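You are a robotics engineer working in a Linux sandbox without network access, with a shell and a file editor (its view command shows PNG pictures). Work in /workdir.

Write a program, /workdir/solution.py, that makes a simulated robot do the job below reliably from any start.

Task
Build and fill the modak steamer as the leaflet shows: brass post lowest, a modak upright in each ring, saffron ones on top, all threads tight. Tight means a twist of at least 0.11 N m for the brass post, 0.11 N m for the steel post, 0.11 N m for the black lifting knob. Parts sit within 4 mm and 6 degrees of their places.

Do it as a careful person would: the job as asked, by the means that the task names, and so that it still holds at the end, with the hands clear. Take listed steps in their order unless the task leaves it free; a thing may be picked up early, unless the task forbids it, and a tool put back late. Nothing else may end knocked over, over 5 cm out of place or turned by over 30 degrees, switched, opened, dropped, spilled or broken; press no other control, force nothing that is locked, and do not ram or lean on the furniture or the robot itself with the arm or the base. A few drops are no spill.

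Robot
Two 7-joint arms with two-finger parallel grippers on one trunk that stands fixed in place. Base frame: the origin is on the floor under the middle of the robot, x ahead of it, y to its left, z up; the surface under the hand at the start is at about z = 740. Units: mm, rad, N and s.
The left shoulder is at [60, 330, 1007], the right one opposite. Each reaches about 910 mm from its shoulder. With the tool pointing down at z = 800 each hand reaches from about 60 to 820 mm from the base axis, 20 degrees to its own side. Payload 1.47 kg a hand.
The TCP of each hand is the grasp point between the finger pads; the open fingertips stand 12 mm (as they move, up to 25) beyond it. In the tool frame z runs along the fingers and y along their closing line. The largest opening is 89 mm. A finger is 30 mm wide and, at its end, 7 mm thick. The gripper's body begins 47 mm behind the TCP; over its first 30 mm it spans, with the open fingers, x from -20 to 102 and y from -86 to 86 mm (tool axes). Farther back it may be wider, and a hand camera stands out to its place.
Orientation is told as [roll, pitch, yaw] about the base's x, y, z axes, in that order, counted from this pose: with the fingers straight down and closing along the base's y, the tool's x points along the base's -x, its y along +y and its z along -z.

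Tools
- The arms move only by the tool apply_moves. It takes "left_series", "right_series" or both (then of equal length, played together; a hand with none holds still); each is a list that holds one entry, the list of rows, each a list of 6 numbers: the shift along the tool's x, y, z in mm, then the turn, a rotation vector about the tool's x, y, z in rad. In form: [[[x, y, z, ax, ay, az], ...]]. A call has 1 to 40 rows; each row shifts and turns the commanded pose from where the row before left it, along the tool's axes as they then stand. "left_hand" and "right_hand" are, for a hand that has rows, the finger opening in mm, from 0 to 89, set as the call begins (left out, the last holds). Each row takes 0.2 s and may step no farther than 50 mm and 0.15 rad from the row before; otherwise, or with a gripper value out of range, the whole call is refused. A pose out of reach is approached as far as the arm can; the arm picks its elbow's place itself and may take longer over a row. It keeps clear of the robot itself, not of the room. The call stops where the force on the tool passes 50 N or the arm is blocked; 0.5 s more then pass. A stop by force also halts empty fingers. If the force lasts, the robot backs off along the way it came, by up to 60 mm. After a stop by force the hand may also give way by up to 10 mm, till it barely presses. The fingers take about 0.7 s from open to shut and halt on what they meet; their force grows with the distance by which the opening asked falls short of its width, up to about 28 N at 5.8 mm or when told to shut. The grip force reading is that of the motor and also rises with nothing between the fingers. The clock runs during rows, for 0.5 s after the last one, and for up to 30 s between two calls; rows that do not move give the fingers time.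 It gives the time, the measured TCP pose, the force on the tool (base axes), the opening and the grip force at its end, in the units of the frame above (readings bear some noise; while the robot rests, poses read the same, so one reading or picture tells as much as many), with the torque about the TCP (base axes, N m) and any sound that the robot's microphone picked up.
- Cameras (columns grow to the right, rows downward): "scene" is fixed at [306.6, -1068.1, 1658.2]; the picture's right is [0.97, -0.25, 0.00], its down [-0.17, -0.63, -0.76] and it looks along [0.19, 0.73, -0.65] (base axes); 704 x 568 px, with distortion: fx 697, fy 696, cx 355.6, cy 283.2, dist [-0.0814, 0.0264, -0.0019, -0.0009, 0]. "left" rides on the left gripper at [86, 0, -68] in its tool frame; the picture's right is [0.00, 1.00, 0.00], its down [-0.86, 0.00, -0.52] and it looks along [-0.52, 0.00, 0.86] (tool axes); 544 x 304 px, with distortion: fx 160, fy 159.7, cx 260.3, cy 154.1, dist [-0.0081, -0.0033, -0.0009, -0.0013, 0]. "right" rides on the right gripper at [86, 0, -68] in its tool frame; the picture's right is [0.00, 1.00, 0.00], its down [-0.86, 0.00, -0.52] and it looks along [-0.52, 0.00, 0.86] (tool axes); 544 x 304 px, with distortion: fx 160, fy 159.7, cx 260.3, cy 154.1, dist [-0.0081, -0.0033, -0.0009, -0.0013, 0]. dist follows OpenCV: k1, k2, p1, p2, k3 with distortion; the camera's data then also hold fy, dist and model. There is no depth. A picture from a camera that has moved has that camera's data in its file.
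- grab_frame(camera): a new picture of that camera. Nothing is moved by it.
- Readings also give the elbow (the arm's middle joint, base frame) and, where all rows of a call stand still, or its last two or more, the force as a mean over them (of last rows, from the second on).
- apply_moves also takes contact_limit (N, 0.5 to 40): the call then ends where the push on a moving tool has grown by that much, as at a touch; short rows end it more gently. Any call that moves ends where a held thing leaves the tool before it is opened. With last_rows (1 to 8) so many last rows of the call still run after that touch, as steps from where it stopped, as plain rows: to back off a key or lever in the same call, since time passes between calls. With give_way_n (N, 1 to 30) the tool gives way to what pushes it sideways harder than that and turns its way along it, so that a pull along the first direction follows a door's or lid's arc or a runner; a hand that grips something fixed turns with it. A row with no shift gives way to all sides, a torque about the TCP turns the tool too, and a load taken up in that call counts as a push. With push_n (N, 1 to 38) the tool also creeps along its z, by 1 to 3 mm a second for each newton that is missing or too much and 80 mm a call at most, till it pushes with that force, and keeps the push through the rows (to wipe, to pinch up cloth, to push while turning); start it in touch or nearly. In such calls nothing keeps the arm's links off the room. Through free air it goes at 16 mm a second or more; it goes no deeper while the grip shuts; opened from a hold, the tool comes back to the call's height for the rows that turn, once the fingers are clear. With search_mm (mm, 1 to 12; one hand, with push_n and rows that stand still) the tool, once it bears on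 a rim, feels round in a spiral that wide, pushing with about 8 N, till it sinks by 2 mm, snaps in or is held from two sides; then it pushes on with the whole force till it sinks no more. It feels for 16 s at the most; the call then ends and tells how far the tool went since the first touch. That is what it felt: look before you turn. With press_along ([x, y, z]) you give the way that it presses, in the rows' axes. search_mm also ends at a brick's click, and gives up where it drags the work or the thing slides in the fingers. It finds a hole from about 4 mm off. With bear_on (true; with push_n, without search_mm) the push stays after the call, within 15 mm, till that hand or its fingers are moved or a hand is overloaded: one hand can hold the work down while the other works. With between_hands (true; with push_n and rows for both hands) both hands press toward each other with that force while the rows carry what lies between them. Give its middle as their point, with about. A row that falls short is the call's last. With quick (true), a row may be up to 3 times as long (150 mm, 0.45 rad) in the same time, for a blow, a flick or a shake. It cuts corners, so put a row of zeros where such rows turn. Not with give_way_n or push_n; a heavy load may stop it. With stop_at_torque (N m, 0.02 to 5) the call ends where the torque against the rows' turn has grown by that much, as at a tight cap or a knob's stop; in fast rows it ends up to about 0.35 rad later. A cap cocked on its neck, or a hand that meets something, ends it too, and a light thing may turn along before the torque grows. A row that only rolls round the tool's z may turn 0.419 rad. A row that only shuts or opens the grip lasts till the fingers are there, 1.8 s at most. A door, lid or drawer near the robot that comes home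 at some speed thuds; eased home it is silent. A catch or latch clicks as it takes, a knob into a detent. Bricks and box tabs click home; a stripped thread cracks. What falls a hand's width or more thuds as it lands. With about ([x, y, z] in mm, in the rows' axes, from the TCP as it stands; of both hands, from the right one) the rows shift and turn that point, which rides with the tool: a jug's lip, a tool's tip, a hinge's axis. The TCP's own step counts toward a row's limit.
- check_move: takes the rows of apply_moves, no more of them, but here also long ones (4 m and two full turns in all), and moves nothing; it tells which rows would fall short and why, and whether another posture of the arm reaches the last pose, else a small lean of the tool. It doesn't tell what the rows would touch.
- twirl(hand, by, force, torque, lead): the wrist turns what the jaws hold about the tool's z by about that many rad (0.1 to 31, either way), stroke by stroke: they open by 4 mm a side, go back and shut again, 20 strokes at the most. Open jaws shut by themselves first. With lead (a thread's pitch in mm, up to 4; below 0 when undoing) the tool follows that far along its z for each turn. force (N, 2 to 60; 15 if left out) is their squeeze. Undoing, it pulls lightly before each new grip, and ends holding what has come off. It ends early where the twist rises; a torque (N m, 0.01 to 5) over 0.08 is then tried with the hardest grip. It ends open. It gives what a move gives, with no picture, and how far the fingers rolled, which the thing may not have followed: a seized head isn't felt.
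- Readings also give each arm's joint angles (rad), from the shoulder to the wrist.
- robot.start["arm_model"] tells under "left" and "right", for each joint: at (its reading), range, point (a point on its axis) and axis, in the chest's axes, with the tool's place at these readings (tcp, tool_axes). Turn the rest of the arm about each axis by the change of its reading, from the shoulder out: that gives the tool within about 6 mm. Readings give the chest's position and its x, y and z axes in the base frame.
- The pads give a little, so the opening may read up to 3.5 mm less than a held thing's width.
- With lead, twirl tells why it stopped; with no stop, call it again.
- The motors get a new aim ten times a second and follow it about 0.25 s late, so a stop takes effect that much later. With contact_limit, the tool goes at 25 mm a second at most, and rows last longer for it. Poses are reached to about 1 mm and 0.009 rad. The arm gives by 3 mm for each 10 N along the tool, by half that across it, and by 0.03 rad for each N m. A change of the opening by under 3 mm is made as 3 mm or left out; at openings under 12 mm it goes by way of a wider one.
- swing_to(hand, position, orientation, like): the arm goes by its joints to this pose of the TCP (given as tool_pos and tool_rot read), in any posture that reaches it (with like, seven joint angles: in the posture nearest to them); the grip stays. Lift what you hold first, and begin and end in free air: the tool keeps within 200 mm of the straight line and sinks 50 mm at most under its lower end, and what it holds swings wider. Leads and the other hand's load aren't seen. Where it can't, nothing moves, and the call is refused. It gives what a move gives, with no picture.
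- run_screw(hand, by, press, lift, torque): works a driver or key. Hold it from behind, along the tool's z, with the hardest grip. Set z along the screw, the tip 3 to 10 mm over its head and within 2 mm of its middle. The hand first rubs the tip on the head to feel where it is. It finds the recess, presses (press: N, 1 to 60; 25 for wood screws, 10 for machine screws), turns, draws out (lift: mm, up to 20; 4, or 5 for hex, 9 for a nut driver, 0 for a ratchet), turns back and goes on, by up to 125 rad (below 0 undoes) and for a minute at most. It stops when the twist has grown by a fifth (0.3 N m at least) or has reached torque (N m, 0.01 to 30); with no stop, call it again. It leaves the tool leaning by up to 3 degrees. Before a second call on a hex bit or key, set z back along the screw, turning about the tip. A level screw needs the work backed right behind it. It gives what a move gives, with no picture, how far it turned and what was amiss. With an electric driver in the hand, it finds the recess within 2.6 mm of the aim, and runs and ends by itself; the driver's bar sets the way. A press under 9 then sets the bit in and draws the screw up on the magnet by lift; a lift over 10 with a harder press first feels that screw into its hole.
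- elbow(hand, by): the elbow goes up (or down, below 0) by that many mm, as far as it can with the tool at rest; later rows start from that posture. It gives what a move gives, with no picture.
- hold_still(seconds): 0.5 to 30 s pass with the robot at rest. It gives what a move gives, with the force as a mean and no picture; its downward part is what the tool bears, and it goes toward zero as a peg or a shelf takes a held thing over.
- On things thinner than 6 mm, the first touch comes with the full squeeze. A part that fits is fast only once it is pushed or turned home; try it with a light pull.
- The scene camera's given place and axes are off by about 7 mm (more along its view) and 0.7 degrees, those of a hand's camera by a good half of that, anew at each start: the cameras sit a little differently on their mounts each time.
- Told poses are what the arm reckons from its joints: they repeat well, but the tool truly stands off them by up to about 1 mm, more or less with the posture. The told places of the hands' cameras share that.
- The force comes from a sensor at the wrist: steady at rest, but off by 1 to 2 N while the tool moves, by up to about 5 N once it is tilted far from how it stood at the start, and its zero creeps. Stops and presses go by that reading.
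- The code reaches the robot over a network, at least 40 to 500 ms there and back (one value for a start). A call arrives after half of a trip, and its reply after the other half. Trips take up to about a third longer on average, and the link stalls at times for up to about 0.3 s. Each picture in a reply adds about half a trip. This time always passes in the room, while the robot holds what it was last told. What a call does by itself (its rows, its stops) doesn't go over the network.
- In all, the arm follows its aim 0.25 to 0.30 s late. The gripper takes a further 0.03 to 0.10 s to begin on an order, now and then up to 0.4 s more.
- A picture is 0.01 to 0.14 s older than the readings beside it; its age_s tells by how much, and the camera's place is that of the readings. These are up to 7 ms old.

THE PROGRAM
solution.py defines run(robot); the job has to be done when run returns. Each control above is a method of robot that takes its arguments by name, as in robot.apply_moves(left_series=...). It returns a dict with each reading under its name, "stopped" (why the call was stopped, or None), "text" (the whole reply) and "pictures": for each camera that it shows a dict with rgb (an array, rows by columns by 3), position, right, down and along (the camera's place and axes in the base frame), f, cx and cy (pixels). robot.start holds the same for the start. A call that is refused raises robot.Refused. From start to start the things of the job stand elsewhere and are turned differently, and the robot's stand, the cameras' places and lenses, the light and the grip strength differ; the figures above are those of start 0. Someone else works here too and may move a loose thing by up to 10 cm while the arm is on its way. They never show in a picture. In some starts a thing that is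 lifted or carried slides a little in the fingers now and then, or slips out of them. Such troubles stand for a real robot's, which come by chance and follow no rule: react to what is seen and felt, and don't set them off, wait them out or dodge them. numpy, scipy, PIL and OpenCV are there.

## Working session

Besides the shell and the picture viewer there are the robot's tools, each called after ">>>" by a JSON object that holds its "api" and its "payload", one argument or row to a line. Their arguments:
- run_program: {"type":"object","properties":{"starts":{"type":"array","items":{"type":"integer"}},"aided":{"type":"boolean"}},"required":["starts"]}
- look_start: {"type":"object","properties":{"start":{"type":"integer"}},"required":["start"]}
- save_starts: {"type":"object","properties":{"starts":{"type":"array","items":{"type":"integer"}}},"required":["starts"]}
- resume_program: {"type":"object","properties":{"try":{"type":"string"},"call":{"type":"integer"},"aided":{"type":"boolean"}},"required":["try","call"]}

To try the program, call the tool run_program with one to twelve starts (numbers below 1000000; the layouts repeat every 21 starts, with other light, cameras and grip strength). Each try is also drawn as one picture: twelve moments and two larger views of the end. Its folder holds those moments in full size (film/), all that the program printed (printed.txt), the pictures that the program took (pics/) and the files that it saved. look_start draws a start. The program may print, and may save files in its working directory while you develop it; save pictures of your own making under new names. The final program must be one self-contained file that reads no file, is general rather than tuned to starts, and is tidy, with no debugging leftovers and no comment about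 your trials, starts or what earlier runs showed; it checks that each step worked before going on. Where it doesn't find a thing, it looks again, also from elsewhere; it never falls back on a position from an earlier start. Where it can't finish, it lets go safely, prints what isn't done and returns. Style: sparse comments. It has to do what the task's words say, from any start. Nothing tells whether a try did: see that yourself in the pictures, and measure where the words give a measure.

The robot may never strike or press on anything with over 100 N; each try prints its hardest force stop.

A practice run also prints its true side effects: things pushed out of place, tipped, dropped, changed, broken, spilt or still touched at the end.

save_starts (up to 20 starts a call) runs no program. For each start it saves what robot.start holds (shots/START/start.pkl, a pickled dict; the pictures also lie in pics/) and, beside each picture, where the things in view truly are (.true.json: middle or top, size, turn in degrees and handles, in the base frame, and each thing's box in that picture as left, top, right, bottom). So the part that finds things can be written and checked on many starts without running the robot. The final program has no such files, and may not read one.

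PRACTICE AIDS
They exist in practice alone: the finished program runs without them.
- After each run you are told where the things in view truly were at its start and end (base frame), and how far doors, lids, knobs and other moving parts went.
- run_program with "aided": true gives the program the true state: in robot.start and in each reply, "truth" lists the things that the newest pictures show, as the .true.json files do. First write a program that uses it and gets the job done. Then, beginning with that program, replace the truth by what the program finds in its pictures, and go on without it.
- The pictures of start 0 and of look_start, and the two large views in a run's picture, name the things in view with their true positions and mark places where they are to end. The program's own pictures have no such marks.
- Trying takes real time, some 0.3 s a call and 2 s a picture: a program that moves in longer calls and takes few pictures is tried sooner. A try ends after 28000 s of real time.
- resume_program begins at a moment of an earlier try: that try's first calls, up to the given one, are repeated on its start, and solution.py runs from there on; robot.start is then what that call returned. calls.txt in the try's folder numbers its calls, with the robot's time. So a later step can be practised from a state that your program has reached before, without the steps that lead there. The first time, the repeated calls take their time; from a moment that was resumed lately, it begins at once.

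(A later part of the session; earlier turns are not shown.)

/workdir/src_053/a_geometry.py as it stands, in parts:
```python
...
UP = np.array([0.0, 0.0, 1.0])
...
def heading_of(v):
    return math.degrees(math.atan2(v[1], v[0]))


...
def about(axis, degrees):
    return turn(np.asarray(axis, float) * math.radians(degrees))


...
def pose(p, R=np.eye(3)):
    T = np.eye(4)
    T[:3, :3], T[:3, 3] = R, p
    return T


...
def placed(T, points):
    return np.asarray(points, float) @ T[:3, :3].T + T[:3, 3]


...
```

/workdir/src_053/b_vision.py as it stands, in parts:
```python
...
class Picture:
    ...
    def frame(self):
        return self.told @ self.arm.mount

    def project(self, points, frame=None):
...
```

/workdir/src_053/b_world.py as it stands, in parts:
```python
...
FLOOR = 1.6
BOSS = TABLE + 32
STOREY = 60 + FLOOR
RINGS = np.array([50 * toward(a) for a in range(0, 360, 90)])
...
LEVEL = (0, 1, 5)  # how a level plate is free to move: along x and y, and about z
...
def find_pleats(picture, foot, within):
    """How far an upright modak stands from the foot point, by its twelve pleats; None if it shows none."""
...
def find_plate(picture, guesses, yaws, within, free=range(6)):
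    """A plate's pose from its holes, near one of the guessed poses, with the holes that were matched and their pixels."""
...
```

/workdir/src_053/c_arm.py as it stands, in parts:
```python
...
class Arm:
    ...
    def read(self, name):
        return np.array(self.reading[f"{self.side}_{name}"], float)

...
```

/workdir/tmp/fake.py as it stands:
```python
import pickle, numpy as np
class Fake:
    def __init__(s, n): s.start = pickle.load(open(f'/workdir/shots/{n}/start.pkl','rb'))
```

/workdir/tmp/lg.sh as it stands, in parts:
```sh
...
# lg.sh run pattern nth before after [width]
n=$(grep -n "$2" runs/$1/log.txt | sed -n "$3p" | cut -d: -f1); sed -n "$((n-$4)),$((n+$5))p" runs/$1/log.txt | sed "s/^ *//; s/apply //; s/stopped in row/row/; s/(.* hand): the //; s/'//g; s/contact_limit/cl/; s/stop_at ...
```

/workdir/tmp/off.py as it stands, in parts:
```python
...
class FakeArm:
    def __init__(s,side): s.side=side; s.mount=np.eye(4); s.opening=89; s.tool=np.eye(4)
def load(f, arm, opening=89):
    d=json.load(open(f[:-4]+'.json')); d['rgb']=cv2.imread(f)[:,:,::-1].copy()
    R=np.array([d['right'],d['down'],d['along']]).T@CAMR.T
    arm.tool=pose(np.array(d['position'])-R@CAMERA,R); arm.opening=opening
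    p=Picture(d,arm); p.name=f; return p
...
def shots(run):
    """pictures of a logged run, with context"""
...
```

```bash
cd /workdir && cat src/c_arm.py; cat dev/log.py
```

```text
# ---------------------------------------------------------------- arms

ALL_ROUND = range(-135, 136, 45)


def fingertip(opening):
    return float(np.interp(opening, [20, 40, 56, 72, 89], [25, 24, 22.5, 19.5, 12]))


def block(xs, ys, zs):
    return np.array(list(itertools.product(xs, ys, zs)), float)


@cache
def finger_points(opening):
    tip, out = fingertip(opening), []
    for back, thick in ((0, 7.5), (6, 7.5), (12, 13), (20, 14), (28, 15), (36, 18), (44, 27), (54, 36), (64, 45)):
        ys = opening / 2 + np.array([0.5, thick / 2, thick])
        out.append(block(np.linspace(-15, 15, 6), np.r_[ys, -ys].clip(-86, 86), [tip - back]))
    return np.vstack(out)


PALM = block(np.linspace(-20, 20, 5), np.linspace(-50, 50, 11), [-47])
HOUSING = np.vstack([
    block([-12, 12], [-86, -70, 70, 86], [-55, -75]),
    block([-28, 0, 28], np.linspace(-52, 52, 7), [-75, -100]),
    block([-38, 0, 38], np.linspace(-45, 45, 7), [-125, -150]),
    block([-58, -45], [-16, 0, 16], [-85, -108, -130]),
    block([45, 60], [-13, 0, 13], [-95]),
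    *(block([x], [-13, 0, 13], [z]) for x, z in ((75, -73), (84, -67), (93, -62), (103, -77), (112, -92)))])


def sagged(T, load):
    """Where a load would be if it drooped in the fingers."""
    points = placed(T, load)
    return points - np.outer(0.2 * np.linalg.norm(points[:, :2] - T[:2, 3], axis=1), UP)


def hand_clear(T, ground, opening, load=None, wide=False):
    """Whether the hand and its load are above everything; wide asks for room to spare."""
    near, gap = (10, 8) if wide else (2, 1)
    return (ground.above(placed(T, finger_points(opening)), near) > gap
            and ground.above(placed(T, PALM), near) > gap
            and ground.above(placed(T, HOUSING), 10) > gap + 3
            and (load is None or ground.above(sagged(T, load), near) > gap))


class Arm:
    def __init__(self, robot, side):
        self.robot, self.side, self.reading = robot, side, robot.start
        model, chest = robot.start["arm_model"][side], np.array(robot.start["chest position"])
        self.zero, self.limits = np.array(model["at"]), np.array(model["range"])
        self.points = np.array(model["point"]) + chest
        self.axes = np.array([unit(a) for a in model["axis"]])
        self.rest = pose(np.array(model["tcp"]) + chest, Rotation.from_matrix(np.array(model["tool_axes"]).T).as_matrix())
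        self.crosses = np.array([np.cross(np.eye(3), a) for a in self.axes])
        self.shoulder = self.points[0]
        self.mount, self.calibrated, self.parked = np.eye(4), False, False
        self.aim, self.opening = self.tool, 89.0
        self.hold = self.load = None

    def read(self, name):
        return np.array(self.reading[f"{self.side}_{name}"], float)

    @property
    def tool(self):
        return pose(self.read("tool_pos"), Rotation.from_euler("xyz", self.read("tool_rot")).as_matrix() @ DOWN)

    @property
    def joints(self):
        return self.read("joint angles")

    @property
    def holding(self):
        if self.hold is None:
            return False
        if self.hold.soft:
            return self.read("grasp_force") > 0.6
        return max(1.2, self.hold.width - 13) < self.read("grip_width") < self.hold.opening - 3

    def take(self, hold):
        self.hold, self.load = hold, hold and hold.load

    def outward(self, p):
        return heading_of(np.asarray(p)[:2] - self.shoulder[:2])

    def forward(self, q):
        d = (q - self.zero)[:, None, None]
        links = np.tile(np.eye(4), (7, 1, 1))
        links[:, :3, :3] += np.sin(d) * self.crosses + (1 - np.cos(d)) * self.crosses @ self.crosses
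        links[:, :3, 3] = self.points - np.einsum("nij,nj->ni", links[:, :3, :3], self.points)
        for i in range(1, 7):
            links[i] = links[i - 1] @ links[i]
        points = np.einsum("nij,nj->ni", links[:, :3, :3], self.points) + links[:, :3, 3]
        return links[6] @ self.rest, points, np.einsum("nij,nj->ni", links[:, :3, :3], self.axes)

    def follow(self, q, T, rounds=12):
        """The joints and their places once the arm has followed to a near pose, or None if it cannot."""
        for _ in range(rounds):
            now, points, axes = self.forward(q)
            error = np.r_[(T[:3, 3] - now[:3, 3]) / 300, turn_vector(T[:3, :3] @ now[:3, :3].T)]
            if np.abs(error).max() < 2e-3:
                return q, points
            J = np.vstack([np.cross(axes, now[:3, 3] - points).T / 300, axes.T])
            step = J.T @ np.linalg.solve(J @ J.T + 1e-3 * np.eye(6), error)
            q = q + step / max(1.0, np.abs(step).max() / 0.4)
        return None

    def comfortable(self, q, points, slack=0.0):
        stretch, edge = np.linalg.norm(points[5] - self.shoulder), 0.1 + 3 * slack
        bent_wrist = q[5] > 0.2 + 2 * slack and abs(q[4]) < 1.8 - 4 * slack
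        straight_wrist = stretch > 570 + 400 * slack and q[5] > 2 * slack - 0.1 and abs(q[4]) < 0.9 - 4 * slack
        return ((bent_wrist or straight_wrist) and stretch < 646 - 30 * slack
                and np.all(q > self.limits[:, 0] + edge) and np.all(q < self.limits[:, 1] - edge))

    def posture(self, T):
        """The joints for a pose with the elbow up, or None."""
        if np.linalg.norm(T[:3, 3] - 247 * T[:3, 2] - self.shoulder) > 740:
            return None
        q = np.array([math.radians(self.outward(T[:3, 3] - 247 * T[:3, 2])) * self.axes[0, 2], 0.4, 0, 1.6, 0, 1.2, 0])
        rest = self.forward(q)[0][:3, :3].T @ T[:3, :3]
        spin = math.atan2(rest[1, 0] - rest[0, 1], rest[0, 0] + rest[1, 1])
        q[6] = spin * np.sign(self.axes[6] @ self.rest[:3, 2])
        found = self.follow(q, T, 25)
        if found is None:
            return None
        found[0][6] = wrapped(found[0][6], 2 * math.pi)
        return found if self.comfortable(*found, slack=0.05) else None

    def arm_clear(self, points, ground):
        return ground.above(np.vstack([np.linspace(points[3], points[5], 6), points[6]]), 50) > 50

    def stance(self, T, ground, opening, load=None, wide=False):
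        """The joints and their places at a pose that is in reach and clear of everything, or None."""
        state = hand_clear(T, ground, opening, load, wide) and self.posture(T)
        return state if state and self.arm_clear(state[1], ground) else None

    def approaches(self, hold, frames, ground, bare, loaded):
        """For a thing in any of these frames: the tool's pose and the one above it to come down from, the easiest first."""
        found, load, opening = [], hold.load, hold.parting if loaded else hold.opening
        for F in frames:
            T = hold.release(F) @ hold.grip
            state = T[2, 2] < -0.64 and self.stance(T, bare, opening)
            if not state:
                continue
            fingers = placed(T, finger_points(opening))
            least = max(26.0, placed(T, load)[:, 2].max() - fingers[:, 2].min() + 11)
            raised = (shifted(T, (least + more) * UP) for more in (0, 12, 25, 45, 80, 130))
            hover = next((H for H in raised if hand_clear(H, ground, opening, load if loaded else None, True)), None)
            if hover is not None and self.stance(hover, ground, opening):
                cost = (abs(state[0][6]) / 2 + max(0.0, np.linalg.norm(state[1][5] - self.shoulder) - 590) / 12
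                        + 4 * (bare.above(fingers, 5) < 1) + 1.5 * (bare.above(fingers, 10) < 1)
                        + (hover[2, 3] - T[2, 3]) / 60)
                found.append((cost, T, hover))
        return [c[1:] for c in sorted(found, key=lambda c: c[0])]

    def trace(self, q, path, ground=None):
        """The joints at the end of a path, or None if the arm cannot go it."""
        for T in path:
            state = self.follow(q, T)
            if state is None or not self.comfortable(*state) or np.abs(state[0] - q).max() > 0.45:
                return None
            if ground and not (hand_clear(T, ground, self.opening, self.load, True) and self.arm_clear(state[1], ground)):
                return None
            q = state[0]
        return q

    def detours(self, goal):
        start = self.aim
        yield []
        pulls = (0, 0), (50, 0), (130, 0), (110, 65), (110, -65)
        for rise, (pull, aside), neutral in sorted(itertools.product(range(0, 330, 40), pulls, (0, 1)),
                                                   key=lambda c: c[0] + 1.5 * c[1][0] + abs(c[1][1]) + 120 * c[2]):
            z = max(start[2, 3], goal[2, 3]) + rise
            if z > 1130:
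                continue
            a, b = (pose(at_height(T[:3, 3], z) - pull * toward(self.outward(T[:3, 3]) + aside)
                         * (apart(T[:3, 3], self.shoulder) > 500), T[:3, :3]) for T in (start, goal))
            if not neutral:
                yield [a, b]
                continue
            out = self.outward(a[:3, 3] + b[:3, 3] - self.shoulder)
            for spin in (180, 100, 260):
                yield [a, pose(at_height(self.shoulder + 520 * toward(out), z), attitude(out + spin)), b]

    def route(self, goal, ground, then=()):
        """A clear path to the goal from which the poses in then can be reached, or None."""
        step = 45 if self.load is None else 30
        for stops in self.detours(goal):
            q, last, path = self.joints, self.aim, []
            for T in stops + [goal]:
                if np.allclose(T, last, atol=0.01):
                    continue
                rising = not path and np.allclose(T[:2], last[:2], atol=0.01) and T[2, 3] > last[2, 3]
                for winding in (0,) if rising else (0, -1, 1):
                    leg = between(last, T, step, winding)
                    end = self.trace(q, leg, None if rising else ground)
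                    if end is not None:
                        break
                else:
                    break
                q, last, path = end, T, path + leg + [T]
            else:
                if self.trace(q, [T for a, b in zip([goal, *then], then) for T in between(a, b)]) is not None:
                    return path + [goal]
        return None

    def travel(self, goal, ground, then=()):
        path = self.route(goal, ground, then)
        stopped = self.play(path) if path else None
        if stopped:
            raise Trouble(stopped)
        return path is not None

    def rise(self, by):
        """Goes straight up, as far as the reach allows."""
        path = [shifted(self.aim, z * UP) for z in np.arange(10, by + 1, 10)]
        while self.trace(self.joints, path) is None:
            path.pop()
        if path:
            self.play(path)

    def park(self, ground):
        out = math.copysign(38, self.shoulder[1])
        home = pose(at_height(self.shoulder + 400 * toward(out), 1070), attitude(out + 180))
        if not self.travel(home, ground):
            self.rise(1000 - self.tool[2, 3])
        like = self.posture(home)[0]
        if np.abs(self.joints - like).max() > 0.1:
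            self.call(self.robot.swing_to, hand=self.side, position=home[:3, 3].tolist(), like=like.tolist(),
                      orientation=Rotation.from_matrix(home[:3, :3] @ DOWN.T).as_euler("xyz").tolist())
            self.aim = self.tool
        self.parked = True

    def viewpoints(self, target, distance, ground, turns, beside):
        """Tool poses that see the target, from straight above or beside that, where reach and room allow."""
        out, found = self.outward(target), []
        for lean, spin, aside in itertools.product(range(0, 45, 8), turns, {beside, -beside}):
            tip = about(toward(out + 90), -lean)
            R = tip @ attitude(out + 180 + spin, 12.5)
            eye = target + distance * tip @ UP + aside * R[:, 1]
            T = pose(eye - R @ CAMERA, R)
            state = self.stance(T, ground, self.opening, self.load, wide=True)
            if state:
                hidden = ground.above(np.linspace(target + 85 * unit(eye - target), eye, 12), 10) < 0 and distance < 320
                cost = lean / 3 + abs(state[0][6] - self.joints[6]) + 6 * max(0, 0.55 - state[0][5]) + 20 * hidden
                found.append((cost + (apart(T[:3, 3], self.aim[:3, 3]) / 60 if beside else 0), T))
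        return [T for _, T in sorted(found, key=lambda c: c[0])]

    def look(self, target, distances, ground, turns=ALL_ROUND, beside=0):
        if self.hold is None and self.opening < 89:
            self.grip(89)
        for distance in distances:
            for T in self.viewpoints(target, distance, ground, turns, beside)[:3]:
                if self.travel(T, ground):
                    return self.picture()
        return None

    def call(self, control, **arguments):
        self.parked = False
        try:
            self.reading = control(**arguments)
        except self.robot.Refused as refusal:
            self.aim = self.tool
            raise Trouble(str(refusal)) from refusal

    def play(self, path, opening=None, **options):
        """Runs through the poses; gives why the arm stopped early, if it did."""
        rows = []
        for T in path:
            step = np.linalg.inv(self.aim) @ T
            rows.append([float(v) for v in np.r_[step[:3, 3], turn_vector(step[:3, :3])]])
            self.aim = T
        if opening is not None:
            options[f"{self.side}_hand"] = self.opening = float(opening)
        for i in range(0, len(rows), 40):
            self.call(self.robot.apply_moves, **{f"{self.side}_series": [rows[i:i + 40]]}, **options)
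            if self.reading["stopped"]:
                self.aim = self.tool
                return self.reading["stopped"]
        # The commanded pose cannot be read, so its estimate is drawn toward the readings, which scatter round it.
        miss = np.linalg.inv(self.aim) @ self.tool
        share = 1.0 if np.linalg.norm(miss[:3, 3]) > 4 else 0.3 if np.abs(rows).sum() > 2 else 0.0
        self.aim = self.aim @ pose(share * miss[:3, 3], turn(share * turn_vector(miss[:3, :3])))
        return None

    def move(self, T, step=30.0):
        stopped = self.play(between(self.aim, T, step))
        if stopped:
            raise Trouble(stopped)

    def lower(self, T, limit, step):
        """Goes down to a pose unless it touches something first; gives how far above the pose it ended."""
        self.play(between(self.aim, T, step), contact_limit=limit)
        if self.hold and not self.holding:
            raise Trouble(f"the {self.hold.thing.kind} slipped out")
        return self.tool[2, 3] - T[2, 3]

    def grip(self, opening):
        self.play([self.aim] * 4, opening)
        return float(self.read("grip_width"))

    def squeeze(self, hold):
        """Shuts on a thing, on a soft one with only about 5 N; tells whether the thing is there."""
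        if not hold.soft:
            width = self.grip(0)
            return max(1.2, hold.width - 3.5) < width < hold.width + (hold.room - 6 if hold.rough else 4)
        # Jaws that stop less than 2 mm short of their order hunt for it, and that dents a modak.
        asked = hold.width - 2.3
        for _ in range(3):
            self.grip(asked)
            self.play([self.aim] * 2)
            force = float(self.read("grasp_force"))
            if 2.3 < force < 8:
                return True
            self.grip(hold.opening)
            asked -= (5.5 - force) / 2.2
        return False

    def picture(self):
        return Picture(self.robot.grab_frame(camera=self.side)["pictures"][self.side], self)



def _instrument():
    import pickle, functools, traceback, re, time
    global run, fit_outline, find_plate, find_stray
    np.set_printoptions(precision=2, suppress=True, linewidth=220)
    import builtins
    def brief(*a, **k):
        if k or len(a) > 1: return builtins.print(*a, **k)
        s = re.sub(r'stopped in row \d+ \(.* hand\): the held thing.*', 'SLIP', str(a[0])).replace('white ', 'w').replace('saffron ', 's').replace(' on plate ', '/')
        builtins.print(s[-700:] if 'line ' in s else s[:70])
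    globals()['print'] = brief
    out = open('log.txt', 'w'); st = dict(n=0, pics=0, depth=0, ctx=[], shots=[], t=0)
    def say(*a): print(' ' * st['depth'], *a, file=out, flush=True, sep=' ')
    globals()['say'] = say; globals()['ST'] = st
    def short(x):
        if isinstance(x, Thing): return '%s@%.1f,%.1f h%.0f%s' % (x.kind, x.at[0], x.at[1], x.heading, ' lying' * int(x.lying))
        if isinstance(x, Arm): return x.side
        if isinstance(x, Hold): return 'hold(%s w%.0f)' % (short(x.thing), x.width)
        if isinstance(x, Plan): return 'plan(%s tilt %.0f w%.0f -> %s)' % (x.arm.side, math.degrees(math.acos(min(1, -(x.hold.thing.frame @ x.hold.grip)[2, 2]))), x.hold.width, short(x.relay))
        if isinstance(x, np.ndarray) and x.shape == (4, 4): return 'T%s%s' % (x[:3, 3], Rotation.from_matrix(x[:3, :3] @ (DOWN if x[2, 2] < 0 else np.eye(3))).as_euler('xyz', degrees=True).round(1))
        if isinstance(x, (str, int, float, bool, type(None), np.floating, np.bool_)): return str(x)
        if isinstance(x, tuple): return '(' + ' '.join(map(short, x)) + ')'
        if isinstance(x, np.ndarray) and x.size < 4: return str(x)
        return '.'
    globals()['short'] = short
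    class Proxy:
        def __init__(s, r): s.r = r; s.start = r.start; s.Refused = r.Refused
        def __getattr__(s, name):
            def call(**k):
                st['n'] += 1
                r = getattr(s.r, name)(**k)
                h = k.get('hand') or k.get('camera') or ('left' if 'left_series' in k else 'right')
                if name == 'grab_frame': st['pics'] += 1; say('#%d pic %d' % (st['n'], st['pics'])); return r
                o = {a: (round(b, 2) if isinstance(b, float) else b) for a, b in k.items() if 'series' not in a and a not in ('press_along', 'like', 'position', 'orientation')}
                extra = [l for l in r['text'].split('\n') if 'sound' in l or 'heard' in l]
                say('#%d' % st['n'], name[:5], h[0], len(k.get(h + '_series', [[]])[0]), o or '', r[h + '_tool_pos'], 'F', r[h + '_force'], 'Tz', r[h + '_torque'][2], 'w', r[h + '_grip_width'], r[h + '_grasp_force'], 't%.0f' % r['t'], ('STOP ' + r['stopped'][:110]) if r['stopped'] else '', *extra)
                st['t'] = r['t']
                return r
            return call
    def wrap(cls, name):
        f = getattr(cls, name)
        @functools.wraps(f)
        def g(self, *a, **k):
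            say('>', name, *map(short, a)); st['depth'] += 1; st['ctx'].append(name)
            try: r = f(self, *a, **k)
            except Trouble as e: say('!!', e); raise
            finally: st['depth'] -= 1; st['ctx'].pop()
            if r is not None: say('<', name, short(r))
            if name == 'find_stack': say('  top', short(self.top))
            return r
        setattr(cls, name, g)
    for n in 'regrip search_stack push_stack clear_plate survey calibrate find_fallen check_rings ring_offset obstacle move_aside look_ahead plan_aside put_back inspect find_stack plan pick centre let_go set_down put_on_table fetch seat plate_in_hand add_plate add_rod screw add_modak recover check_modak check_height tighten'.split():
        if hasattr(Job, n): wrap(Job, n)
    wrap(Arm, 'park'); wrap(Screwing, 'run'); wrap(Screwing, 'tighten')
    fo, fp, pic = fit_outline, find_plate, Arm.picture
    def fit_outline(p, t, h):
        r = fo(p, t, h); say('fit', short(r[0]), '%.3f' % r[1]); return r
    def find_plate(*a, **k):
        r = fp(*a, **k); say('holes', r and (len(r[1]), short(r[0]))); return r
    fs = find_stray
    def find_stray(*a):
        r = fs(*a); say('stray', short(r[0]), '%.2f' % r[1]); return r
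    def picture(self):
        p = pic(self); j = st.get('job')
        st['shots'].append(dict(call=st['n'], ctx=list(st['ctx']), side=self.side, tool=p.tool, opening=p.opening, load=p.load, mount=self.mount, top=j and j.top, above=j and (j.rod, list(j.filled), list(j.built)), things=j and [(t.kind, t.at, t.heading, t.lying, t.level, t.prop) for t in j.things]))
        return p
    Arm.picture = picture
    init = Job.__init__
    def init2(self, robot): init(self, robot); st['job'] = self
    Job.__init__ = init2
    real = run
    def run(robot):
        try: real(Proxy(robot))
        except Exception: traceback.print_exc(file=out); print(traceback.format_exc()[-700:])
        finally:
            np.savez_compressed('scenery.npz', s=st['job'].scenery)
            pickle.dump(st['shots'], open('shots.pkl', 'wb')); out.close()
            print('calls', st['n'], 'pics', st['pics'], 't', st['t'])


_instrument()
```

```bash
cd /workdir && for s in 72 63 67; do echo == $s; python3 - <<EOF
import re
L=open('runs/052_start$s/log.txt').read().split('\n')
cur=None;line=[]
for l in L:
    t=l.strip()
    if t.startswith('> check_rings'): line=[t.split()[2][0]]
    m=re.match(r'> ring_offset \w+ (\d)',t)
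    if m: cur=m.group(1)
    if t.startswith('< ring_offset'): line.append(cur+':'+re.sub(r'\s+',' ',t[14:]))
    if t.startswith('top T') and line: line.append(re.sub(r'\s+',' ',t[4:]))
    if t.startswith('< check_rings'): print(' '.join(line),t[14:]); line=[]
EOF
done; sed -n 1,95p src/b_xholds.py
```

```text
== 72
l T[622.69 249.81 772. ][ 0. 0. -3.2] 0:[ 0.5 -0.75] True
l T[622.67 250.01 772. ][ 0. 0. -3.2] 0:[ 0.25 -0.75] True
l T[622.71 249.96 772. ][ 0. 0. -3.2] 0:[ 0.25 -0.75] 1:[0. 1.] True
l T[622.83 249.94 772. ][ 0. 0. -3.2] 0:[ 0.5 -0.75] 1:[0. 1.25] 3:[ 0.25 -1.25] True
l T[622.85 249.91 772. ][ 0. 0. -3.2] 0:[ 0.25 -0.75] 1:[-0.75 1.5 ] 3:[ 0.25 -1.25] 2:[0.75 0.5 ] True
l T[622.96 250.55 833.6 ][ 0. 0. -4.3] 0:[0.25 0. ] True
l T[623.16 250.63 833.6 ][ 0. 0. -4.4] 0:[ 0. -0.5] 1:[-0.25 -0.25] True
l T[623.13 250.41 833.6 ][ 0. 0. -4.3] 0:[ 0. -0.25] 1:[ 0.75 -0.5 ] 3:[-0.75 0.5 ] True
r T[623.01 251.32 833.6 ][ 0. 0. -3.8] 0:[ 0.75 -0.75] 1:[ 0.75 -0.25] 3:[ 0. -0.25] 2:[-1.25 0.5 ] True
l T[621.31 249.38 895.2 ][ 0. 0. -6.4] 0:[ 1. -1.] True
l T[621.79 249.45 895.2 ][ 0. 0. -6.2] 0:[ 0.5 -2. ] 1:[0.25 0. ] True
l T[621.6 249.53 895.2 ][ 0. 0. -6.2] 0:[ 0.5 -1.5] 1:[-0.25 -0.25] 3:[-0.5 -0.25] True
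l T[621.29 249.42 895.2 ][ 0. 0. -6.2] 0:[ 0.75 -1.25] 1:[0.75 0.75] 3:[-0.25 -0.25] 2:[1.25 1.5 ] True
== 63
r T[622.98 -48.82 772. ][ 0. 0. 88.7] 3:[-0.5 -0.5] True
r T[622.82 -48.76 772. ][ 0. 0. 88.7] 3:[-0.5 -0.5] 0:[ 2. -2.] False
r T[622.98 -49.04 772. ][ 0. 0. 88.6] 3:[-0.75 -0.5 ] 0:[ 1.25 -0.25] True
r T[623.01 -48.82 772. ][ 0. 0. 88.6] 3:[-1. 0.] 0:[ 1. -0.25] 2:[ 1. -1.5] True
r T[622.96 -48.74 772. ][ 0. 0. 88.6] 3:[-0.5 -0.5] 0:[0.5 0.25] 2:[ 2. -2.] 1:[1.25 0. ] True
r T[625.23 -48.87 833.6 ][ 0. 0. -4.8] 0:[-0.25 -1.25] True
r T[625.1 -49.03 833.6 ][ 0. 0. -4.8] 0:[ 0. -1.] 1:[ 1. -1.5] True
r T[624.92 -48.82 833.6 ][ 0. 0. -4.8] 0:[ 0.25 -1.25] 1:[ 1.25 -1.5 ] 3:[ 2.25 -1.25] True
r T[624.99 -48.49 833.6 ][ 0. 0. -4.8] 0:[-0.5 -1.25] 1:[ 1.75 -1.5 ] 3:[ 2.75 -1.5 ] 2:[1.25 1.25] True
r T[627.16 -47.97 895.2 ][ 0. 0. 79.2] 3:[-0.5 -2.5] True
r T[627.62 -48.14 895.2 ][ 0. 0. 79.2] 3:[-0.5 -3. ] 0:[ 1.25 -2.25] True
r T[627.29 -47.88 895.2 ][ 0. 0. 79.2] 3:[-0.5 -2.75] 0:[ 1.5 -2.5] 2:[-0.25 -1.25] True
r T[626.84 -48.03 895.2 ][ 0. 0. 79.3] 3:[-0.25 -2.75] 0:[ 2.5 -3. ] 2:[ 0.5 -1. ] 1:[ 1.5 -1. ] False
r T[627.1 -47.84 895.2 ][ 0. 0. 79.1] 3:[-0.5 -2.75] 2:[-0.25 -1.25] 1:[ 1. -1.25] 0:[ 0.25 -1.75] True
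== 67
l T[631.53 98.41 772. ][ 0. 0. -4.9] 0:[-0.75 -1.75] True
l T[631.52 98.59 772. ][ 0. 0. -4.9] 0:[-0.75 -1.75] 1:[ 0.25 -1. ] True
l T[631.6 98.55 772. ][ 0. 0. -4.9] 0:[-0.75 -1.75] 1:[ 0. -1.25] 3:[-1. -1.25] True
r T[631.9 97.9 772. ][ 0. 0. -4.7] 0:[-0.5 -1.75] 1:[ 1.75 -1.5 ] 3:[ 0. -1.5] 2:[ 0.75 -1. ] True
l T[632.36 96.88 833.6 ][ 0. 0. -0.1] 0:[-1.75 -1.5 ] True
r T[632.59 96.05 833.6 ][0. 0. 0.1] 0:[-1.25 -1.25] 1:[ 0. -3.] False
l T[632.11 96.58 833.6 ][ 0. 0. -0.] 0:[-1.25 -1.25] 1:[-0.25 0.25] True
r T[632.61 95.98 833.6 ][0. 0. 0.3] 0:[-1.5 -1.5] 1:[-0.5 0.25] 3:[ 0.5 -0.5] True
r T[632.44 95.98 833.6 ][0. 0. 0.3] 0:[-1.5 -1.5] 1:[-0.75 0.25] 3:[ 1. -0.5] 2:[ 0. -1.5] True
l T[633.59 95.95 895.2 ][0. 0. 9.5] 0:[-1.75 -2.75] False
l T[633.57 95.88 895.2 ][0. 0. 9.5] 0:[0.75 0. ] True
l T[633.74 95.96 895.2 ][0. 0. 9.5] 0:[ 0.5 -1. ] 3:[-1. -1.5] True
l T[633.46 95.97 895.2 ][0. 0. 9.5] 0:[ 0.5 -1.25] 3:[-1. -1.25] 1:[-0.75 -2. ] True
r T[633.93 95.38 895.2 ][0. 0. 9.8] 0:[ 1. -1.] 3:[-0.5 -1.5] 1:[ 0.25 -1. ] 2:[ 0.5 -2.5] True


# ---------------------------------------------------------------- ways to hold things

@dataclass(eq=False)
class Hold:
    """The tool's pose in a thing's frame, the thing's width there, and the room the fingers leave when open."""
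    thing: Thing
    grip: np.ndarray
    width: float
    room: float
    rough: bool = False

    @property
    def soft(self):
        return self.thing.solid is MODAK

    @property
    def opening(self):
        return min(89.0, self.width + self.room)

    @property
    def parting(self):
        return self.width + 7.5 if self.soft and not self.thing.lying else self.opening

    def release(self, F):
        """The pose in which to let the thing go so that it ends in the frame F: a fallen modak rights itself from a tilt."""
        if self.soft and self.thing.lying and F[2, 2] > 0.9:
            return swung(F, placed(F, [16.5, 0, 0]), about(F[:3, 1], 31))
        return F

    @property
    def load(self):
        """Points all through the thing, in the tool's axes."""
        pieces = surface(self.thing.solid, np.linalg.inv(self.grip))
        return np.vstack([f * p + (1 - f) * p.mean(axis=0) for p in pieces for f in np.linspace(0, 1, 6)])


def pinch(point, low, yaw, pitch, width):
    """The tool pose whose pads are centred on a point while their lowest corner is at the height low."""
    t, h, tip = math.radians(abs(pitch)), point[2] - low, fingertip(width)
    middle = (min(h / max(math.tan(t), 1e-6), 30 / math.cos(t) - h * math.tan(t)) - h * math.tan(t)) / 2
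    ahead = (15 * math.cos(t) - tip * math.sin(t) - middle) * np.sign(pitch)
    return pose(at_height(point, low + 15 * math.sin(t) + tip * math.cos(t)) - ahead * toward(yaw), attitude(yaw, pitch))


def holds(thing, most=50):
    """The ways to hold a thing with the tool tilted by no more than most, the best first."""
    F, heading, level = replace(thing, lean=(0, 0, 0)).frame, thing.heading, thing.level

    def hold(T, width, room, rough=False):
        return Hold(thing, np.linalg.inv(F) @ T, width, room, rough)

    if thing.solid is PLATE:
        for pitch, roll, spoke, side in sorted(
                itertools.product((0, 9, -9, 18, -18, 27), (0, 7, 14), (45, 30, 60), (90, -90)),
                key=lambda c: abs(c[0]) + 1.3 * c[1] + abs(c[2] - 45) / 3):
            rim = placed(F, 76.7 * toward(spoke) + 12 * UP)
            T = pinch(rim, level + 6, heading + spoke + side, pitch, 3)
            yield hold(swung(T, rim, about(toward(heading + spoke + 90), roll)), 3.2, 17)
        return
    pitches = [p for p in (0, 8, 15, -8, 22, -15, 29, -22, 36, -29, 42, -36, 48, -42) if abs(p) <= most]
    if thing.solid is MODAK:
        belly, cramped = placed(F, 12 * UP), level > TABLE
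        pitches, asides = (pitches[:4], (0, 5, -5, 10, -10)) if cramped else (pitches, (0,))
        if not thing.lying:
            for aside, pitch in itertools.product(asides, pitches):
                yield hold(shifted(pinch(belly, level + 4.8, heading, pitch, 38), aside * toward(heading)),
                           38, 10 if cramped else 15)
            return
        skin = np.array([point for piece in thing.parts for point in piece if point[2] > level + 9]) - belly
        for skew, roll, room, aside, pitch, side in itertools.product(
                (0, 20, -20, 40, -40, 65, -65, 90), (0,) if cramped else (0, 14, -14), (17, 12) if cramped else (15,),
                asides, pitches, (0, 180)):
            R = attitude(heading + side + skew, pitch, roll)
            across = skin @ R[:, 1]
            middle = belly + (across.min() + across.max()) / 2 * R[:, 1] + aside * toward(heading + side + skew)
            yield hold(pose(middle - (fingertip(38) - (4.5 if cramped else 8)) * R[:, 2], R), np.ptp(across) + 0.4, room,
                       rough=cramped or skew != 0 or roll != 0)
        return
    width, length = (22, 72) if thing.solid is POST else (30, 67)
    if not thing.lying:
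        z, low = (45, 28) if thing.solid is POST else (56, 40)
        for pitch in pitches:
            yield hold(pinch(F[:3, 3] + z * UP, level + low, heading, pitch, width), width, 15)
        return
    z = 37 if thing.solid is POST else 55
    for pitch, side in itertools.product(pitches, (0, 180)):
        yield hold(pinch(placed(F, z * UP), level + 2.5, heading + side, pitch, width), width, 17, level > TABLE)
    for pitch, side in itertools.product(pitches, (90, -90)):
        yield hold(pinch(placed(F, length / 2 * UP), level + 2.5, heading + side, pitch, length), length, 22, level > TABLE)
    # Taken askew or near an end, a rod shifts as the fingers shut: good enough to lay it down somewhere better.
    spots = ((35, 22), (12, 22), (50, 22)) if thing.solid is POST else ((53, 30), (10, 22))
    for (z, width), skew, pitch, side in itertools.product(spots, (0, 15, -15, 30, -30), pitches, (0, 180)):
        T = pinch(placed(F, z * UP), level + 2.5, heading + side + skew, pitch, width)
```

```bash
cd /workdir && cat > tmp/ro.py <<'EOF'
import sys
exec(open('/workdir/tmp/off.py').read())
run=sys.argv[1]; P=shots(run)
lo,hi=int(sys.argv[2]),int(sys.argv[3])
for n,p in enumerate(P,1):
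    s=p.info
    if not lo<=n<=hi or s['top'] is None: continue
    top=s['top']; px=p.project(top[None,:3,3])[0]
    d=np.linalg.norm(p.frame[:3,3]-top[:3,3])
    if not(0<px[0]<544 and 0<px[1]<304) or d>330: print(n,s['call'],s['side'],s['ctx'][-2:],'-'); continue
    f=find_plate(p,[top],np.arange(-12,12.1,1.5),10,LEVEL)
    T=f[0] if f and len(f[1])>=10 else top
    print(n,s['call'],s['side'],s['ctx'][-2:],'d%.0f'%d,'holes',f and len(f[1]),T[:3,3],round(heading_of(T[:3,0]),1),[ (r,find_pleats(p,placed(T,RINGS[r]+FLOOR*UP),6)) for r in sorted(s['above'][1])])
EOF
grep -n -E "^ ?> (add_plate|add_modak|add_rod|look_ahead)|pic [0-9]+$" runs/052_start72/log.txt | grep -B1 -E "add_plate|add_rod" | cut -c1-80
```

```text
47:  #36 pic 16
52: > add_plate
--
70:    #43 pic 19
77: > add_plate
--
133:  #71 pic 28
135: > add_rod brass post
--
679:    #371 pic 95
692: > add_plate
--
773:  #414 pic 106
775: > add_rod steel post
--
1075:    #575 pic 129
1088: > add_plate
--
1141:  #601 pic 137
1143: > add_rod knob
```

```bash
cd /workdir && python3 tmp/ro.py runs/052_start72 94 108 2>&1 | cut -c1-260; sed -n '692,775p' runs/052_start72/log.txt | sed "s/^ *//; s/apply //; s/stopped in row/row/; s/(.* hand): the //; s/'//g; s/contact_limit/cl/; s/  */ /g; s/ Tz [-0-9.]*//" | cut -c1-130
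```

```text
94 363 left ['add_modak', 'find_stack'] d197 holes 22 [623.24 249.8  772.  ] -3.3 [(0, array([-0.75, -1.5 ])), (1, None), (3, array([-0.25, -1.  ]))]
95 371 left ['check_rings', 'find_stack'] d164 holes 16 [622.85 249.91 772.  ] -3.2 [(0, array([ 0.25, -0.75])), (1, array([-0.75,  1.5 ])), (2, array([0.75, 0.5 ])), (3, array([ 0.25, -1.25]))]
96 373 left ['move_aside', 'inspect'] d189 holes 14 [622.58 250.75 772.  ] -3.2 [(0, array([ 0.75, -0.25])), (1, array([-0.5 ,  2.25])), (2, None), (3, array([ 0.75, -0.75]))]
97 376 left ['move_aside', 'pick'] d180 holes None [622.85 249.91 772.  ] -3.2 [(0, array([1.5, 5. ])), (1, array([0.  , 2.75])), (2, array([-1.  ,  3.75])), (3, array([-0.5 ,  0.75]))]
98 381 left ['move_aside', 'put_on_table'] -
99 389 left ['fetch', 'inspect'] -
100 392 left ['fetch', 'pick'] d236 holes None [622.85 249.91 772.  ] -3.2 [(0, None), (1, None), (2, None), (3, None)]
101 396 left ['add_plate', 'plate_in_hand'] d235 holes None [622.85 249.91 772.  ] -3.2 [(0, None), (1, None), (2, None), (3, None)]
102 398 left ['add_plate', 'find_stack'] d195 holes 13 [622.71 249.79 772.  ] -3.2 [(0, array([1.  , 3.75])), (1, array([0.  , 1.75])), (2, array([0.75, 1.5 ])), (3, array([ 2.5 , -1.75]))]
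103 400 left ['add_plate', 'plate_in_hand'] d234 holes None [622.71 249.79 772.  ] -3.2 [(0, array([0.5, 4.5])), (1, None), (2, None), (3, None)]
104 407 left ['add_plate', 'plate_in_hand'] d201 holes None [622.71 249.79 772.  ] -3.2 [(0, None), (1, None), (2, None), (3, None)]
105 412 left ['add_plate'] d274 holes None [622.71 249.79 772.  ] -3.2 [(0, None), (1, None), (2, None), (3, None)]
106 414 left ['add_plate'] d235 holes None [622.71 249.79 772.  ] -3.2 [(0, None), (1, None), (2, None), (3, None)]
107 416 left ['fetch', 'inspect'] d204 holes None [622.82 250.09 833.6 ] 4.7 []
108 419 left ['fetch', 'pick'] -
> add_plate
> look_ahead 2
> move_aside steel post@754.3,240.6 h85 lying
> inspect left steel post@754.3,240.6 h85 lying
#372 l 7 [686.0, 249.6, 816.9] F [0.3, 0.0, 0.4] w 88.8 0.1 t719 
#373 pic 96
fit steel post@754.7,243.1 h0 0.369
fit steel post@754.8,244.8 h82 lying 0.053
fit steel post@753.2,233.4 h262 lying 0.093
< inspect steel post@754.8,244.8 h82 lying
> plan_aside steel post@754.8,244.8 h82 lying None
< plan_aside plan(left tilt 8 w22 -> steel post@702.0,426.0 h144 lying)
> pick left hold(steel post@754.8,244.8 h82 lying w22)
#374 l 4 {left_hand: 39.0} [685.9, 249.6, 817.0] F [0.3, 0.0, 0.3] w 38.7 0.1 t722 
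#375 l 20 [755.3, 248.3, 798.5] F [0.3, 0.0, 0.3] w 38.7 0.0 t727 
#376 pic 97
#377 l 6 {cl: 3} [754.9, 248.6, 768.4] F [0.5, -0.1, 0.3] w 38.7 0.1 t729 
#378 l 4 {left_hand: 0.0} [755.8, 248.7, 768.3] F [0.3, 0.2, 0.3] w 22.1 27.2 t730 
#379 l 2 [755.0, 248.1, 798.1] F [0.1, -0.2, -0.7] w 22.1 28.3 t732 
> put_on_table left steel post@702.0,426.0 h144 lying
#380 l 11 [691.9, 494.7, 866.9] F [0.4, 0.0, -0.3] w 22.1 27.9 t734 
#381 pic 98
> set_down left .
#382 l 9 [699.4, 428.0, 798.7] F [0.3, 0.1, -0.5] w 22.1 27.9 t737 
#383 l 4 {cl: 3} [699.7, 428.3, 780.6] F [0.3, 0.0, -0.1] w 22.1 27.9 t738 
#384 l 16 {cl: 2.5} [699.8, 428.0, 768.1] F [0.6, -0.2, 0.7] w 22.1 28.0 t742 STOP row 16 force on the tool changed by as much as 
> let_go left T[699.13 428.12 798.9 ][ 0. 8. 143.5]
#385 l 4 {left_hand: 39.0} [699.8, 428.0, 768.1] F [0.3, 0.0, 0.4] w 38.4 0.1 t744 
#386 l 3 [699.4, 428.1, 799.3] F [0.3, -0.2, 0.3] w 38.4 0.0 t745 
> fetch plate .
> inspect left plate@445.1,363.4 h0
#387 l 4 {left_hand: 89.0} [699.7, 428.1, 799.5] F [0.4, -0.2, 0.2] w 88.8 0.0 t747 
#388 l 9 [392.0, 407.5, 856.6] F [0.4, -0.1, 0.4] w 88.8 0.0 t750 
#389 pic 99
holes (40, T[443.92 363.06 740. ][ 0. 0. 47.8])
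< inspect plate@443.9,363.1 h48
> plan plate@443.9,363.1 h48 .
< plan plan(left tilt 0 w3 -> None)
> pick left hold(plate@443.9,363.1 h48 w3)
#390 l 4 {left_hand: 20.2} [392.1, 407.3, 856.6] F [0.4, 0.0, 0.3] w 20.3 0.0 t752 
#391 l 9 [440.5, 440.0, 797.1] F [0.5, -0.1, 0.3] w 20.3 0.1 t754 
#392 pic 100
holes (38, T[443.11 362.71 740. ][ 0. 0. 47.8])
#393 l 6 {cl: 3} [440.7, 439.5, 771.1] F [0.5, -0.1, 0.3] w 20.3 0.0 t756 
#394 l 4 {left_hand: 0.0} [440.9, 439.6, 771.0] F [-0.2, -0.3, 2.2] w 3.2 25.4 t758 
#395 l 2 [440.2, 439.4, 797.4] F [0.5, -0.2, -1.8] w 3.2 25.3 t759 
< fetch left
> plate_in_hand left
#396 pic 101
holes (39, T[443.14 365.04 763.01][ 2.1 -1.9 47.7])
< plate_in_hand T[443.14 365.04 763.01][ 2.1 -1.9 47.7]
> find_stack left
#397 l 14 [554.2, 259.9, 877.3] F [0.4, 0.0, -1.6] w 3.2 25.4 t763 
#398 pic 102
holes (13, T[622.71 249.79 772. ][ 0. 0. -3.2])
< find_stack .
top T[622.71 249.79 772. ][ 0. 0. -3.2]
#399 l 10 [672.4, 307.4, 902.3] F [0.3, -0.1, -1.6] w 3.2 25.8 t766 
> plate_in_hand left
#400 pic 103
holes (39, T[622.6 250.15 870.85][ 0.4 -0.6 4.9])
< plate_in_hand T[622.6 250.15 870.85][ 0.4 -0.6 4.9]
#401 l 1 [673.3, 307.4, 902.5] F [0.2, -0.8, -1.2] w 3.2 26.1 t767 
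> seat left T[672.98 307.13 864.11][ 3.2 -0. 139.9] . 7
#402 l 5 {cl: 3} [672.4, 307.2, 880.7] F [0.4, -0.1, -1.7] w 3.2 25.2 t769 
#403 l 20 {cl: 2.5} [673.4, 307.8, 872.2] F [0.2, 0.1, -1.7] w 3.2 25.4 t772 STOP row 12 force on the tool changed by as much as w
#404 l 1 [672.7, 307.2, 882.2] F [0.6, -0.1, -1.8] w 3.2 25.1 t772 
#405 l 1 {cl: 3} [671.9, 308.0, 881.4] F [0.5, 0.1, -1.6] w 3.2 25.7 t774 
#406 l 21 {cl: 2.5} [673.1, 308.7, 861.4] F [0.4, -0.2, -0.8] w 3.2 25.6 t779 STOP row 21 force on the tool changed by as much as 
> plate_in_hand left
#407 pic 104
holes (37, T[622.68 250.75 834.48][-1.7 2.1 5. ])
< plate_in_hand T[622.68 250.75 834.48][-1.7 2.1 5. ]
> let_go left T[672.22 307.46 902.31][ 2.6 -0. 139.7]
#408 l 4 {left_hand: 20.2} [673.1, 308.7, 861.6] F [0.5, -0.2, 0.2] w 20.0 0.1 t781 
#409 l 3 [672.9, 308.2, 902.7] F [0.5, -0.2, 0.1] w 20.0 0.0 t782 
#410 l 4 {left_hand: 89.0} [673.0, 308.2, 902.7] F [0.3, -0.2, 0.2] w 88.8 0.2 t784 
#411 l 8 [553.3, 259.8, 957.3] F [0.4, -0.2, 0.2] w 88.8 0.2 t786 
#412 pic 105
holes (38, T[622.6 250.19 832.73][-0.2 0.3 4.8])
#413 l 3 [553.4, 259.9, 917.9] F [0.5, 0.0, 0.4] w 88.8 0.1 t794 
#414 pic 106
holes (38, T[622.82 250.09 832.99][-0.1 0.5 4.7])
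> add_rod steel post
```

```bash
cd /workdir && cat > tmp/ro2.py <<'EOF'
import sys
exec(open('/workdir/tmp/off.py').read())
run=sys.argv[1]; x,y=map(float,sys.argv[2:4]); yaws=list(map(float,sys.argv[4:7]))
arms={s:FakeArm(s) for s in('left','right')}
fs=[f for f in sorted(glob.glob(run+'/pics/*.png'),key=lambda f:int(os.path.basename(f).split('_')[0])) if '/000_' not in f]
for f in fs:
    p=load(f,arms[f.split('_')[-1][:-4]])
    for k,yaw in enumerate(yaws):
        top=pose([x,y,BOSS+k*STOREY],about(UP,yaw)); px=p.project(top[None,:3,3])[0]; d=np.linalg.norm(p.frame[:3,3]-top[:3,3])
        if not(40<px[0]<500 and 20<px[1]<284) or not 120<d<260: continue
        r=find_plate(p,[top],np.arange(-6,6.1,1.5),6,LEVEL)
        if not r or len(r[1])<12: continue
        T=r[0]; o=[find_pleats(p,placed(T,RINGS[i]+FLOOR*UP),6) for i in range(4)]
        if any(v is not None for v in o): print(os.path.basename(f)[:-4],'storey',k,'d%.0f'%d,len(r[1]),T[:2,3],round(heading_of(T[:3,0]),1),*['-' if v is None else v for v in o])
EOF
python3 tmp/ro2.py runs/053_start89 620 -81 -2 -10 -13 2>&1 | cut -c1-170; grep -n "" runs/053_start89/calls.txt | wc -l
```

```text
Traceback (most recent call last):
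  File "/workdir/tmp/ro2.py", line 7, in <module>
    p=load(f,arms[f.split('_')[-1][:-4]])
  File "<string>", line 13, in load
  File "/workdir/src/b_vision.py", line 8, in __init__
    self.rgb, self.arm, self.tool, self.load = data["rgb"], arm, arm.tool, arm.load
                                                                           ^^^^^^^^
AttributeError: 'FakeArm' object has no attribute 'load'
966
```

```bash
cd /workdir && grep -n "\.grip(" src/*.py | grep -v "def grip" | cut -c1-140; sed -n '/^class Ground/,/^class \|^def \|^# ---/p' src/*.py | head -50; cat tmp/mock.py | head -120; cat tmp/ed.py
```

```text
src/c_arm.py:253:            self.grip(89)
src/c_arm.py:307:            width = self.grip(0)
src/c_arm.py:312:            self.grip(asked)
src/c_arm.py:317:            self.grip(hold.opening)
src/d_screw.py:45:        self.arm.grip(self.hold.width + 11)
src/e_job.py:111:            arm.grip(60)
src/e_job.py:142:        arm.grip(hold.opening)
src/e_job.py:151:            arm.grip(hold.opening)
src/e_job.py:179:                arm.grip(0)
src/e_job.py:180:                arm.grip(hold.opening)
src/e_job.py:185:        arm.grip(arm.hold.parting)
src/e_job.py:385:            arm.grip(hold.opening)
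src/e_job.py:434:            arm.grip(arm.hold.opening)
src/e_job.py:487:            arm.grip(max(arm.opening, 20))
class Ground:
    """Heights over the table, widened by 2, 5, 10 and 50 mm."""

    def __init__(self, heights):
        self.heights = heights
        self.maps = {by: cv2.dilate(heights, disc(by)) for by in (2, 5, 10)}
        self.maps[50] = cv2.dilate(self.maps[10], np.ones((33, 33)))

    @cached_property
    def room(self):
        """How far each cell is from anything that stands on the table."""
        return cv2.distanceTransform((self.heights == 0).astype(np.uint8), cv2.DIST_L2, 5) * CELL

    def above(self, points, widened):
        i, j = cell_of(points).T
        return (points[:, 2] - self.maps[widened][i, j]).min() - TABLE


# ---------------------------------------------------------------- parts
import sys; sys.path.insert(0,'/workdir/tmp')
exec(open("/workdir/tmp/off.py").read())
import copy
class Mock:
    class Refused(Exception): pass
    def __init__(s,n):
        s.start=Fake(n).start; s.state={k:v for k,v in s.start.items() if k not in('pictures','arm_model')}; s.state['stopped']=None
        s.kin={h:Arm(s,h) for h in('left','right')}; s.calls=0; s.pics=0; s.rows=0
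    def put(s,h,T,q):
        s.state[h+'_tool_pos']=T[:3,3].copy(); s.state[h+'_tool_rot']=Rotation.from_matrix(T[:3,:3]@DOWN.T).as_euler('xyz'); s.state[h+'_joint angles']=q
    def apply_moves(s,**k):
        h='left' if 'left_series' in k else 'right'; a=s.kin[h]; a.reading=s.state; T=a.tool; q=a.joints; s.calls+=1
        rows=k[h+'_series'][0]; assert 1<=len(rows)<=40
        for r in rows:
            assert np.linalg.norm(r[:3])<=50 and np.linalg.norm(r[3:])<=0.15,r
            T=T@pose(r[:3],turn(r[3:])); st=a.follow(q,T,30); s.rows+=1
            if st is None: print('   !! out of reach',h,T[:3,3])
            else:
                q=st[0]
                if np.linalg.norm(st[1][5]-a.shoulder)>648: print('   !! stretch',h,T[:3,3])
        s.put(h,T,q); s.state['stopped']='torque' if 'stop_at_torque' in k else None
        if h+'_hand' in k: s.state[h+'_grip_width']=k[h+'_hand']; s.state[h+'_torque']=[0,0,-.2 if k[h+'_hand']<1 else 0]
        return dict(s.state)
    def swing_to(s,hand,position,orientation,like):
        s.put(hand,pose(position,Rotation.from_euler('xyz',orientation).as_matrix()@DOWN),np.array(like)); return dict(s.state)
def layout(n,seed):
    rng=np.random.default_rng(seed); allt={}
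    for f in glob.glob(f'/workdir/shots/{n}/pics/*.true.json'):
        t=json.load(open(f)); t=t if isinstance(t,list) else t.get('things',t)
        for x in t: allt[(x['name'],tuple(x['centre']))]=x
    th=[Thing(nm.replace('steamer ',''),np.array(c[:2]),float(x['yaw'])) for (nm,c),x in allt.items()]
    need=[(k,c-sum(t.kind==k for t in th)) for k,c in(('white modak',8),('saffron modak',4),('plate',3))]
    for k in [k for k,c in need for _ in range(c)]+list(RODS):
        while True:
            t=Thing(k,np.array([rng.uniform(400,840),rng.uniform(-450,150) if k!='plate' else rng.uniform(100,600)]),rng.uniform(-180,180),k in RODS)
            if all(apart(t.at,o.at)>t.radius+o.radius+12 for o in th) and min(apart(t.at,(60,y)) for y in(330,-330))<835: th.append(t); break
    return th
def trial(n,seed,verbose=False):
    r=Mock(n); j=Job(r); j.things=layout(n,seed); log=[]
    j.scenery=(GRID[...,0]<270)|(GRID[...,1]<-600)|(GRID[...,1]>800)|(GRID[...,0]>1040)|((GRID[...,0]>890)&(np.abs(GRID[...,1]+100)<210))
    for a in j.arms: a.calibrated=True
    def pic(a): r.pics+=1; return True
    Arm.picture=pic; Job.note=lambda s,p:None; Job.measure=lambda s,p,t:t; Job.plate_in_hand=lambda *a:np.eye(4); Job.resurvey=lambda s:None
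    if 1: Job.ring_offset=lambda s,*a:np.zeros(2); Screwing.tighten=lambda s:True
    if hasattr(Job,'check_height'): Job.check_height=lambda s,*a:None
    globals()['still_there']=lambda *a:True; globals()['find_plate']=lambda p,g,*a,**k:(g[0],HOLES,None)
    def sq(a,h):
        a.grip(h.width if h.soft else 0); return True
    Arm.squeeze=sq; Arm.holding=property(lambda a:a.hold is not None)
    pk=Job.pick; ma=Job.move_aside
    def aside(t,c=None): log.append('[room' if c else '[ahead'); ma(j,t,c); log.append(']')
    j.move_aside=aside
    def pick(arm,hold):
        pk(j,arm,hold); log.append('%s%s%d'%(arm.side[0].upper(),(hold.thing.kind[:2] if hold.thing.solid is not MODAK else '')+('_' if hold.thing.lying else '')+('e' if hold.width>60 else '')+('r' if hold.rough else ''),round(math.degrees(math.acos(min(1,-arm.tool[2,2]))))))
    j.pick=pick; t0=time.time()
    def lfp(at,arm=None):
        F=j.working.last; j.things.append(Thing('plate',F[:2,3],heading_of(F[:3,0]),level=F[2,3]+3))
    j.look_for_plate=lfp; lg=j.let_go
    def let_go(arm,hover): arm.last=arm.aim@np.linalg.inv(arm.hold.grip); lg(arm,hover)
    j.let_go=let_go; fails=0
    while len(j.built)<18 and fails<3:
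        try: j.add(ORDER[len(j.built)]); log.append('|'); fails=0
        except Trouble as e: log.append(f'<{len(j.built)}: {e}>'); j.recover(); fails+=1
    if fails: log.append('FAILED')
    print(n,seed,' '.join(log).replace(' | ','|'),'calls',r.calls,'pics',r.pics,'rows',r.rows,'%.0fs'%(time.time()-t0),flush=True)
if __name__=='__main__':
    seed=int(sys.argv[1])
    for n in sys.argv[2:]: trial(int(n),seed+int(n))
def sub(f, old, new):
    s=open(f).read(); assert s.count(old)==1,(f,old,s.count(old)); open(f,'w').write(s.replace(old,new))
def span(f, a, b, new):
    s=open(f).read(); i=s.index(a); j=s.index(b,i) if b else len(s); open(f,'w').write(s[:i]+new+s[j:])
A,V,W,H,C,D,S,J=['/workdir/src/'+n+'.py' for n in 'a_geometry b_vision b_world b_xholds c_arm d_scene d_screw e_job'.split()]
```

```bash
cd /workdir && sed -i "s/s.opening=89; s.tool=np.eye(4)$/s.opening=89; s.tool=np.eye(4); s.load=None; s.read=lambda n: s.opening/" tmp/off.py && timeout 560 python3 tmp/ro2.py runs/053_start89 620 -81 -2 -10 -13 2>&1 | cut -c1-170
```

```text
(no output)
```

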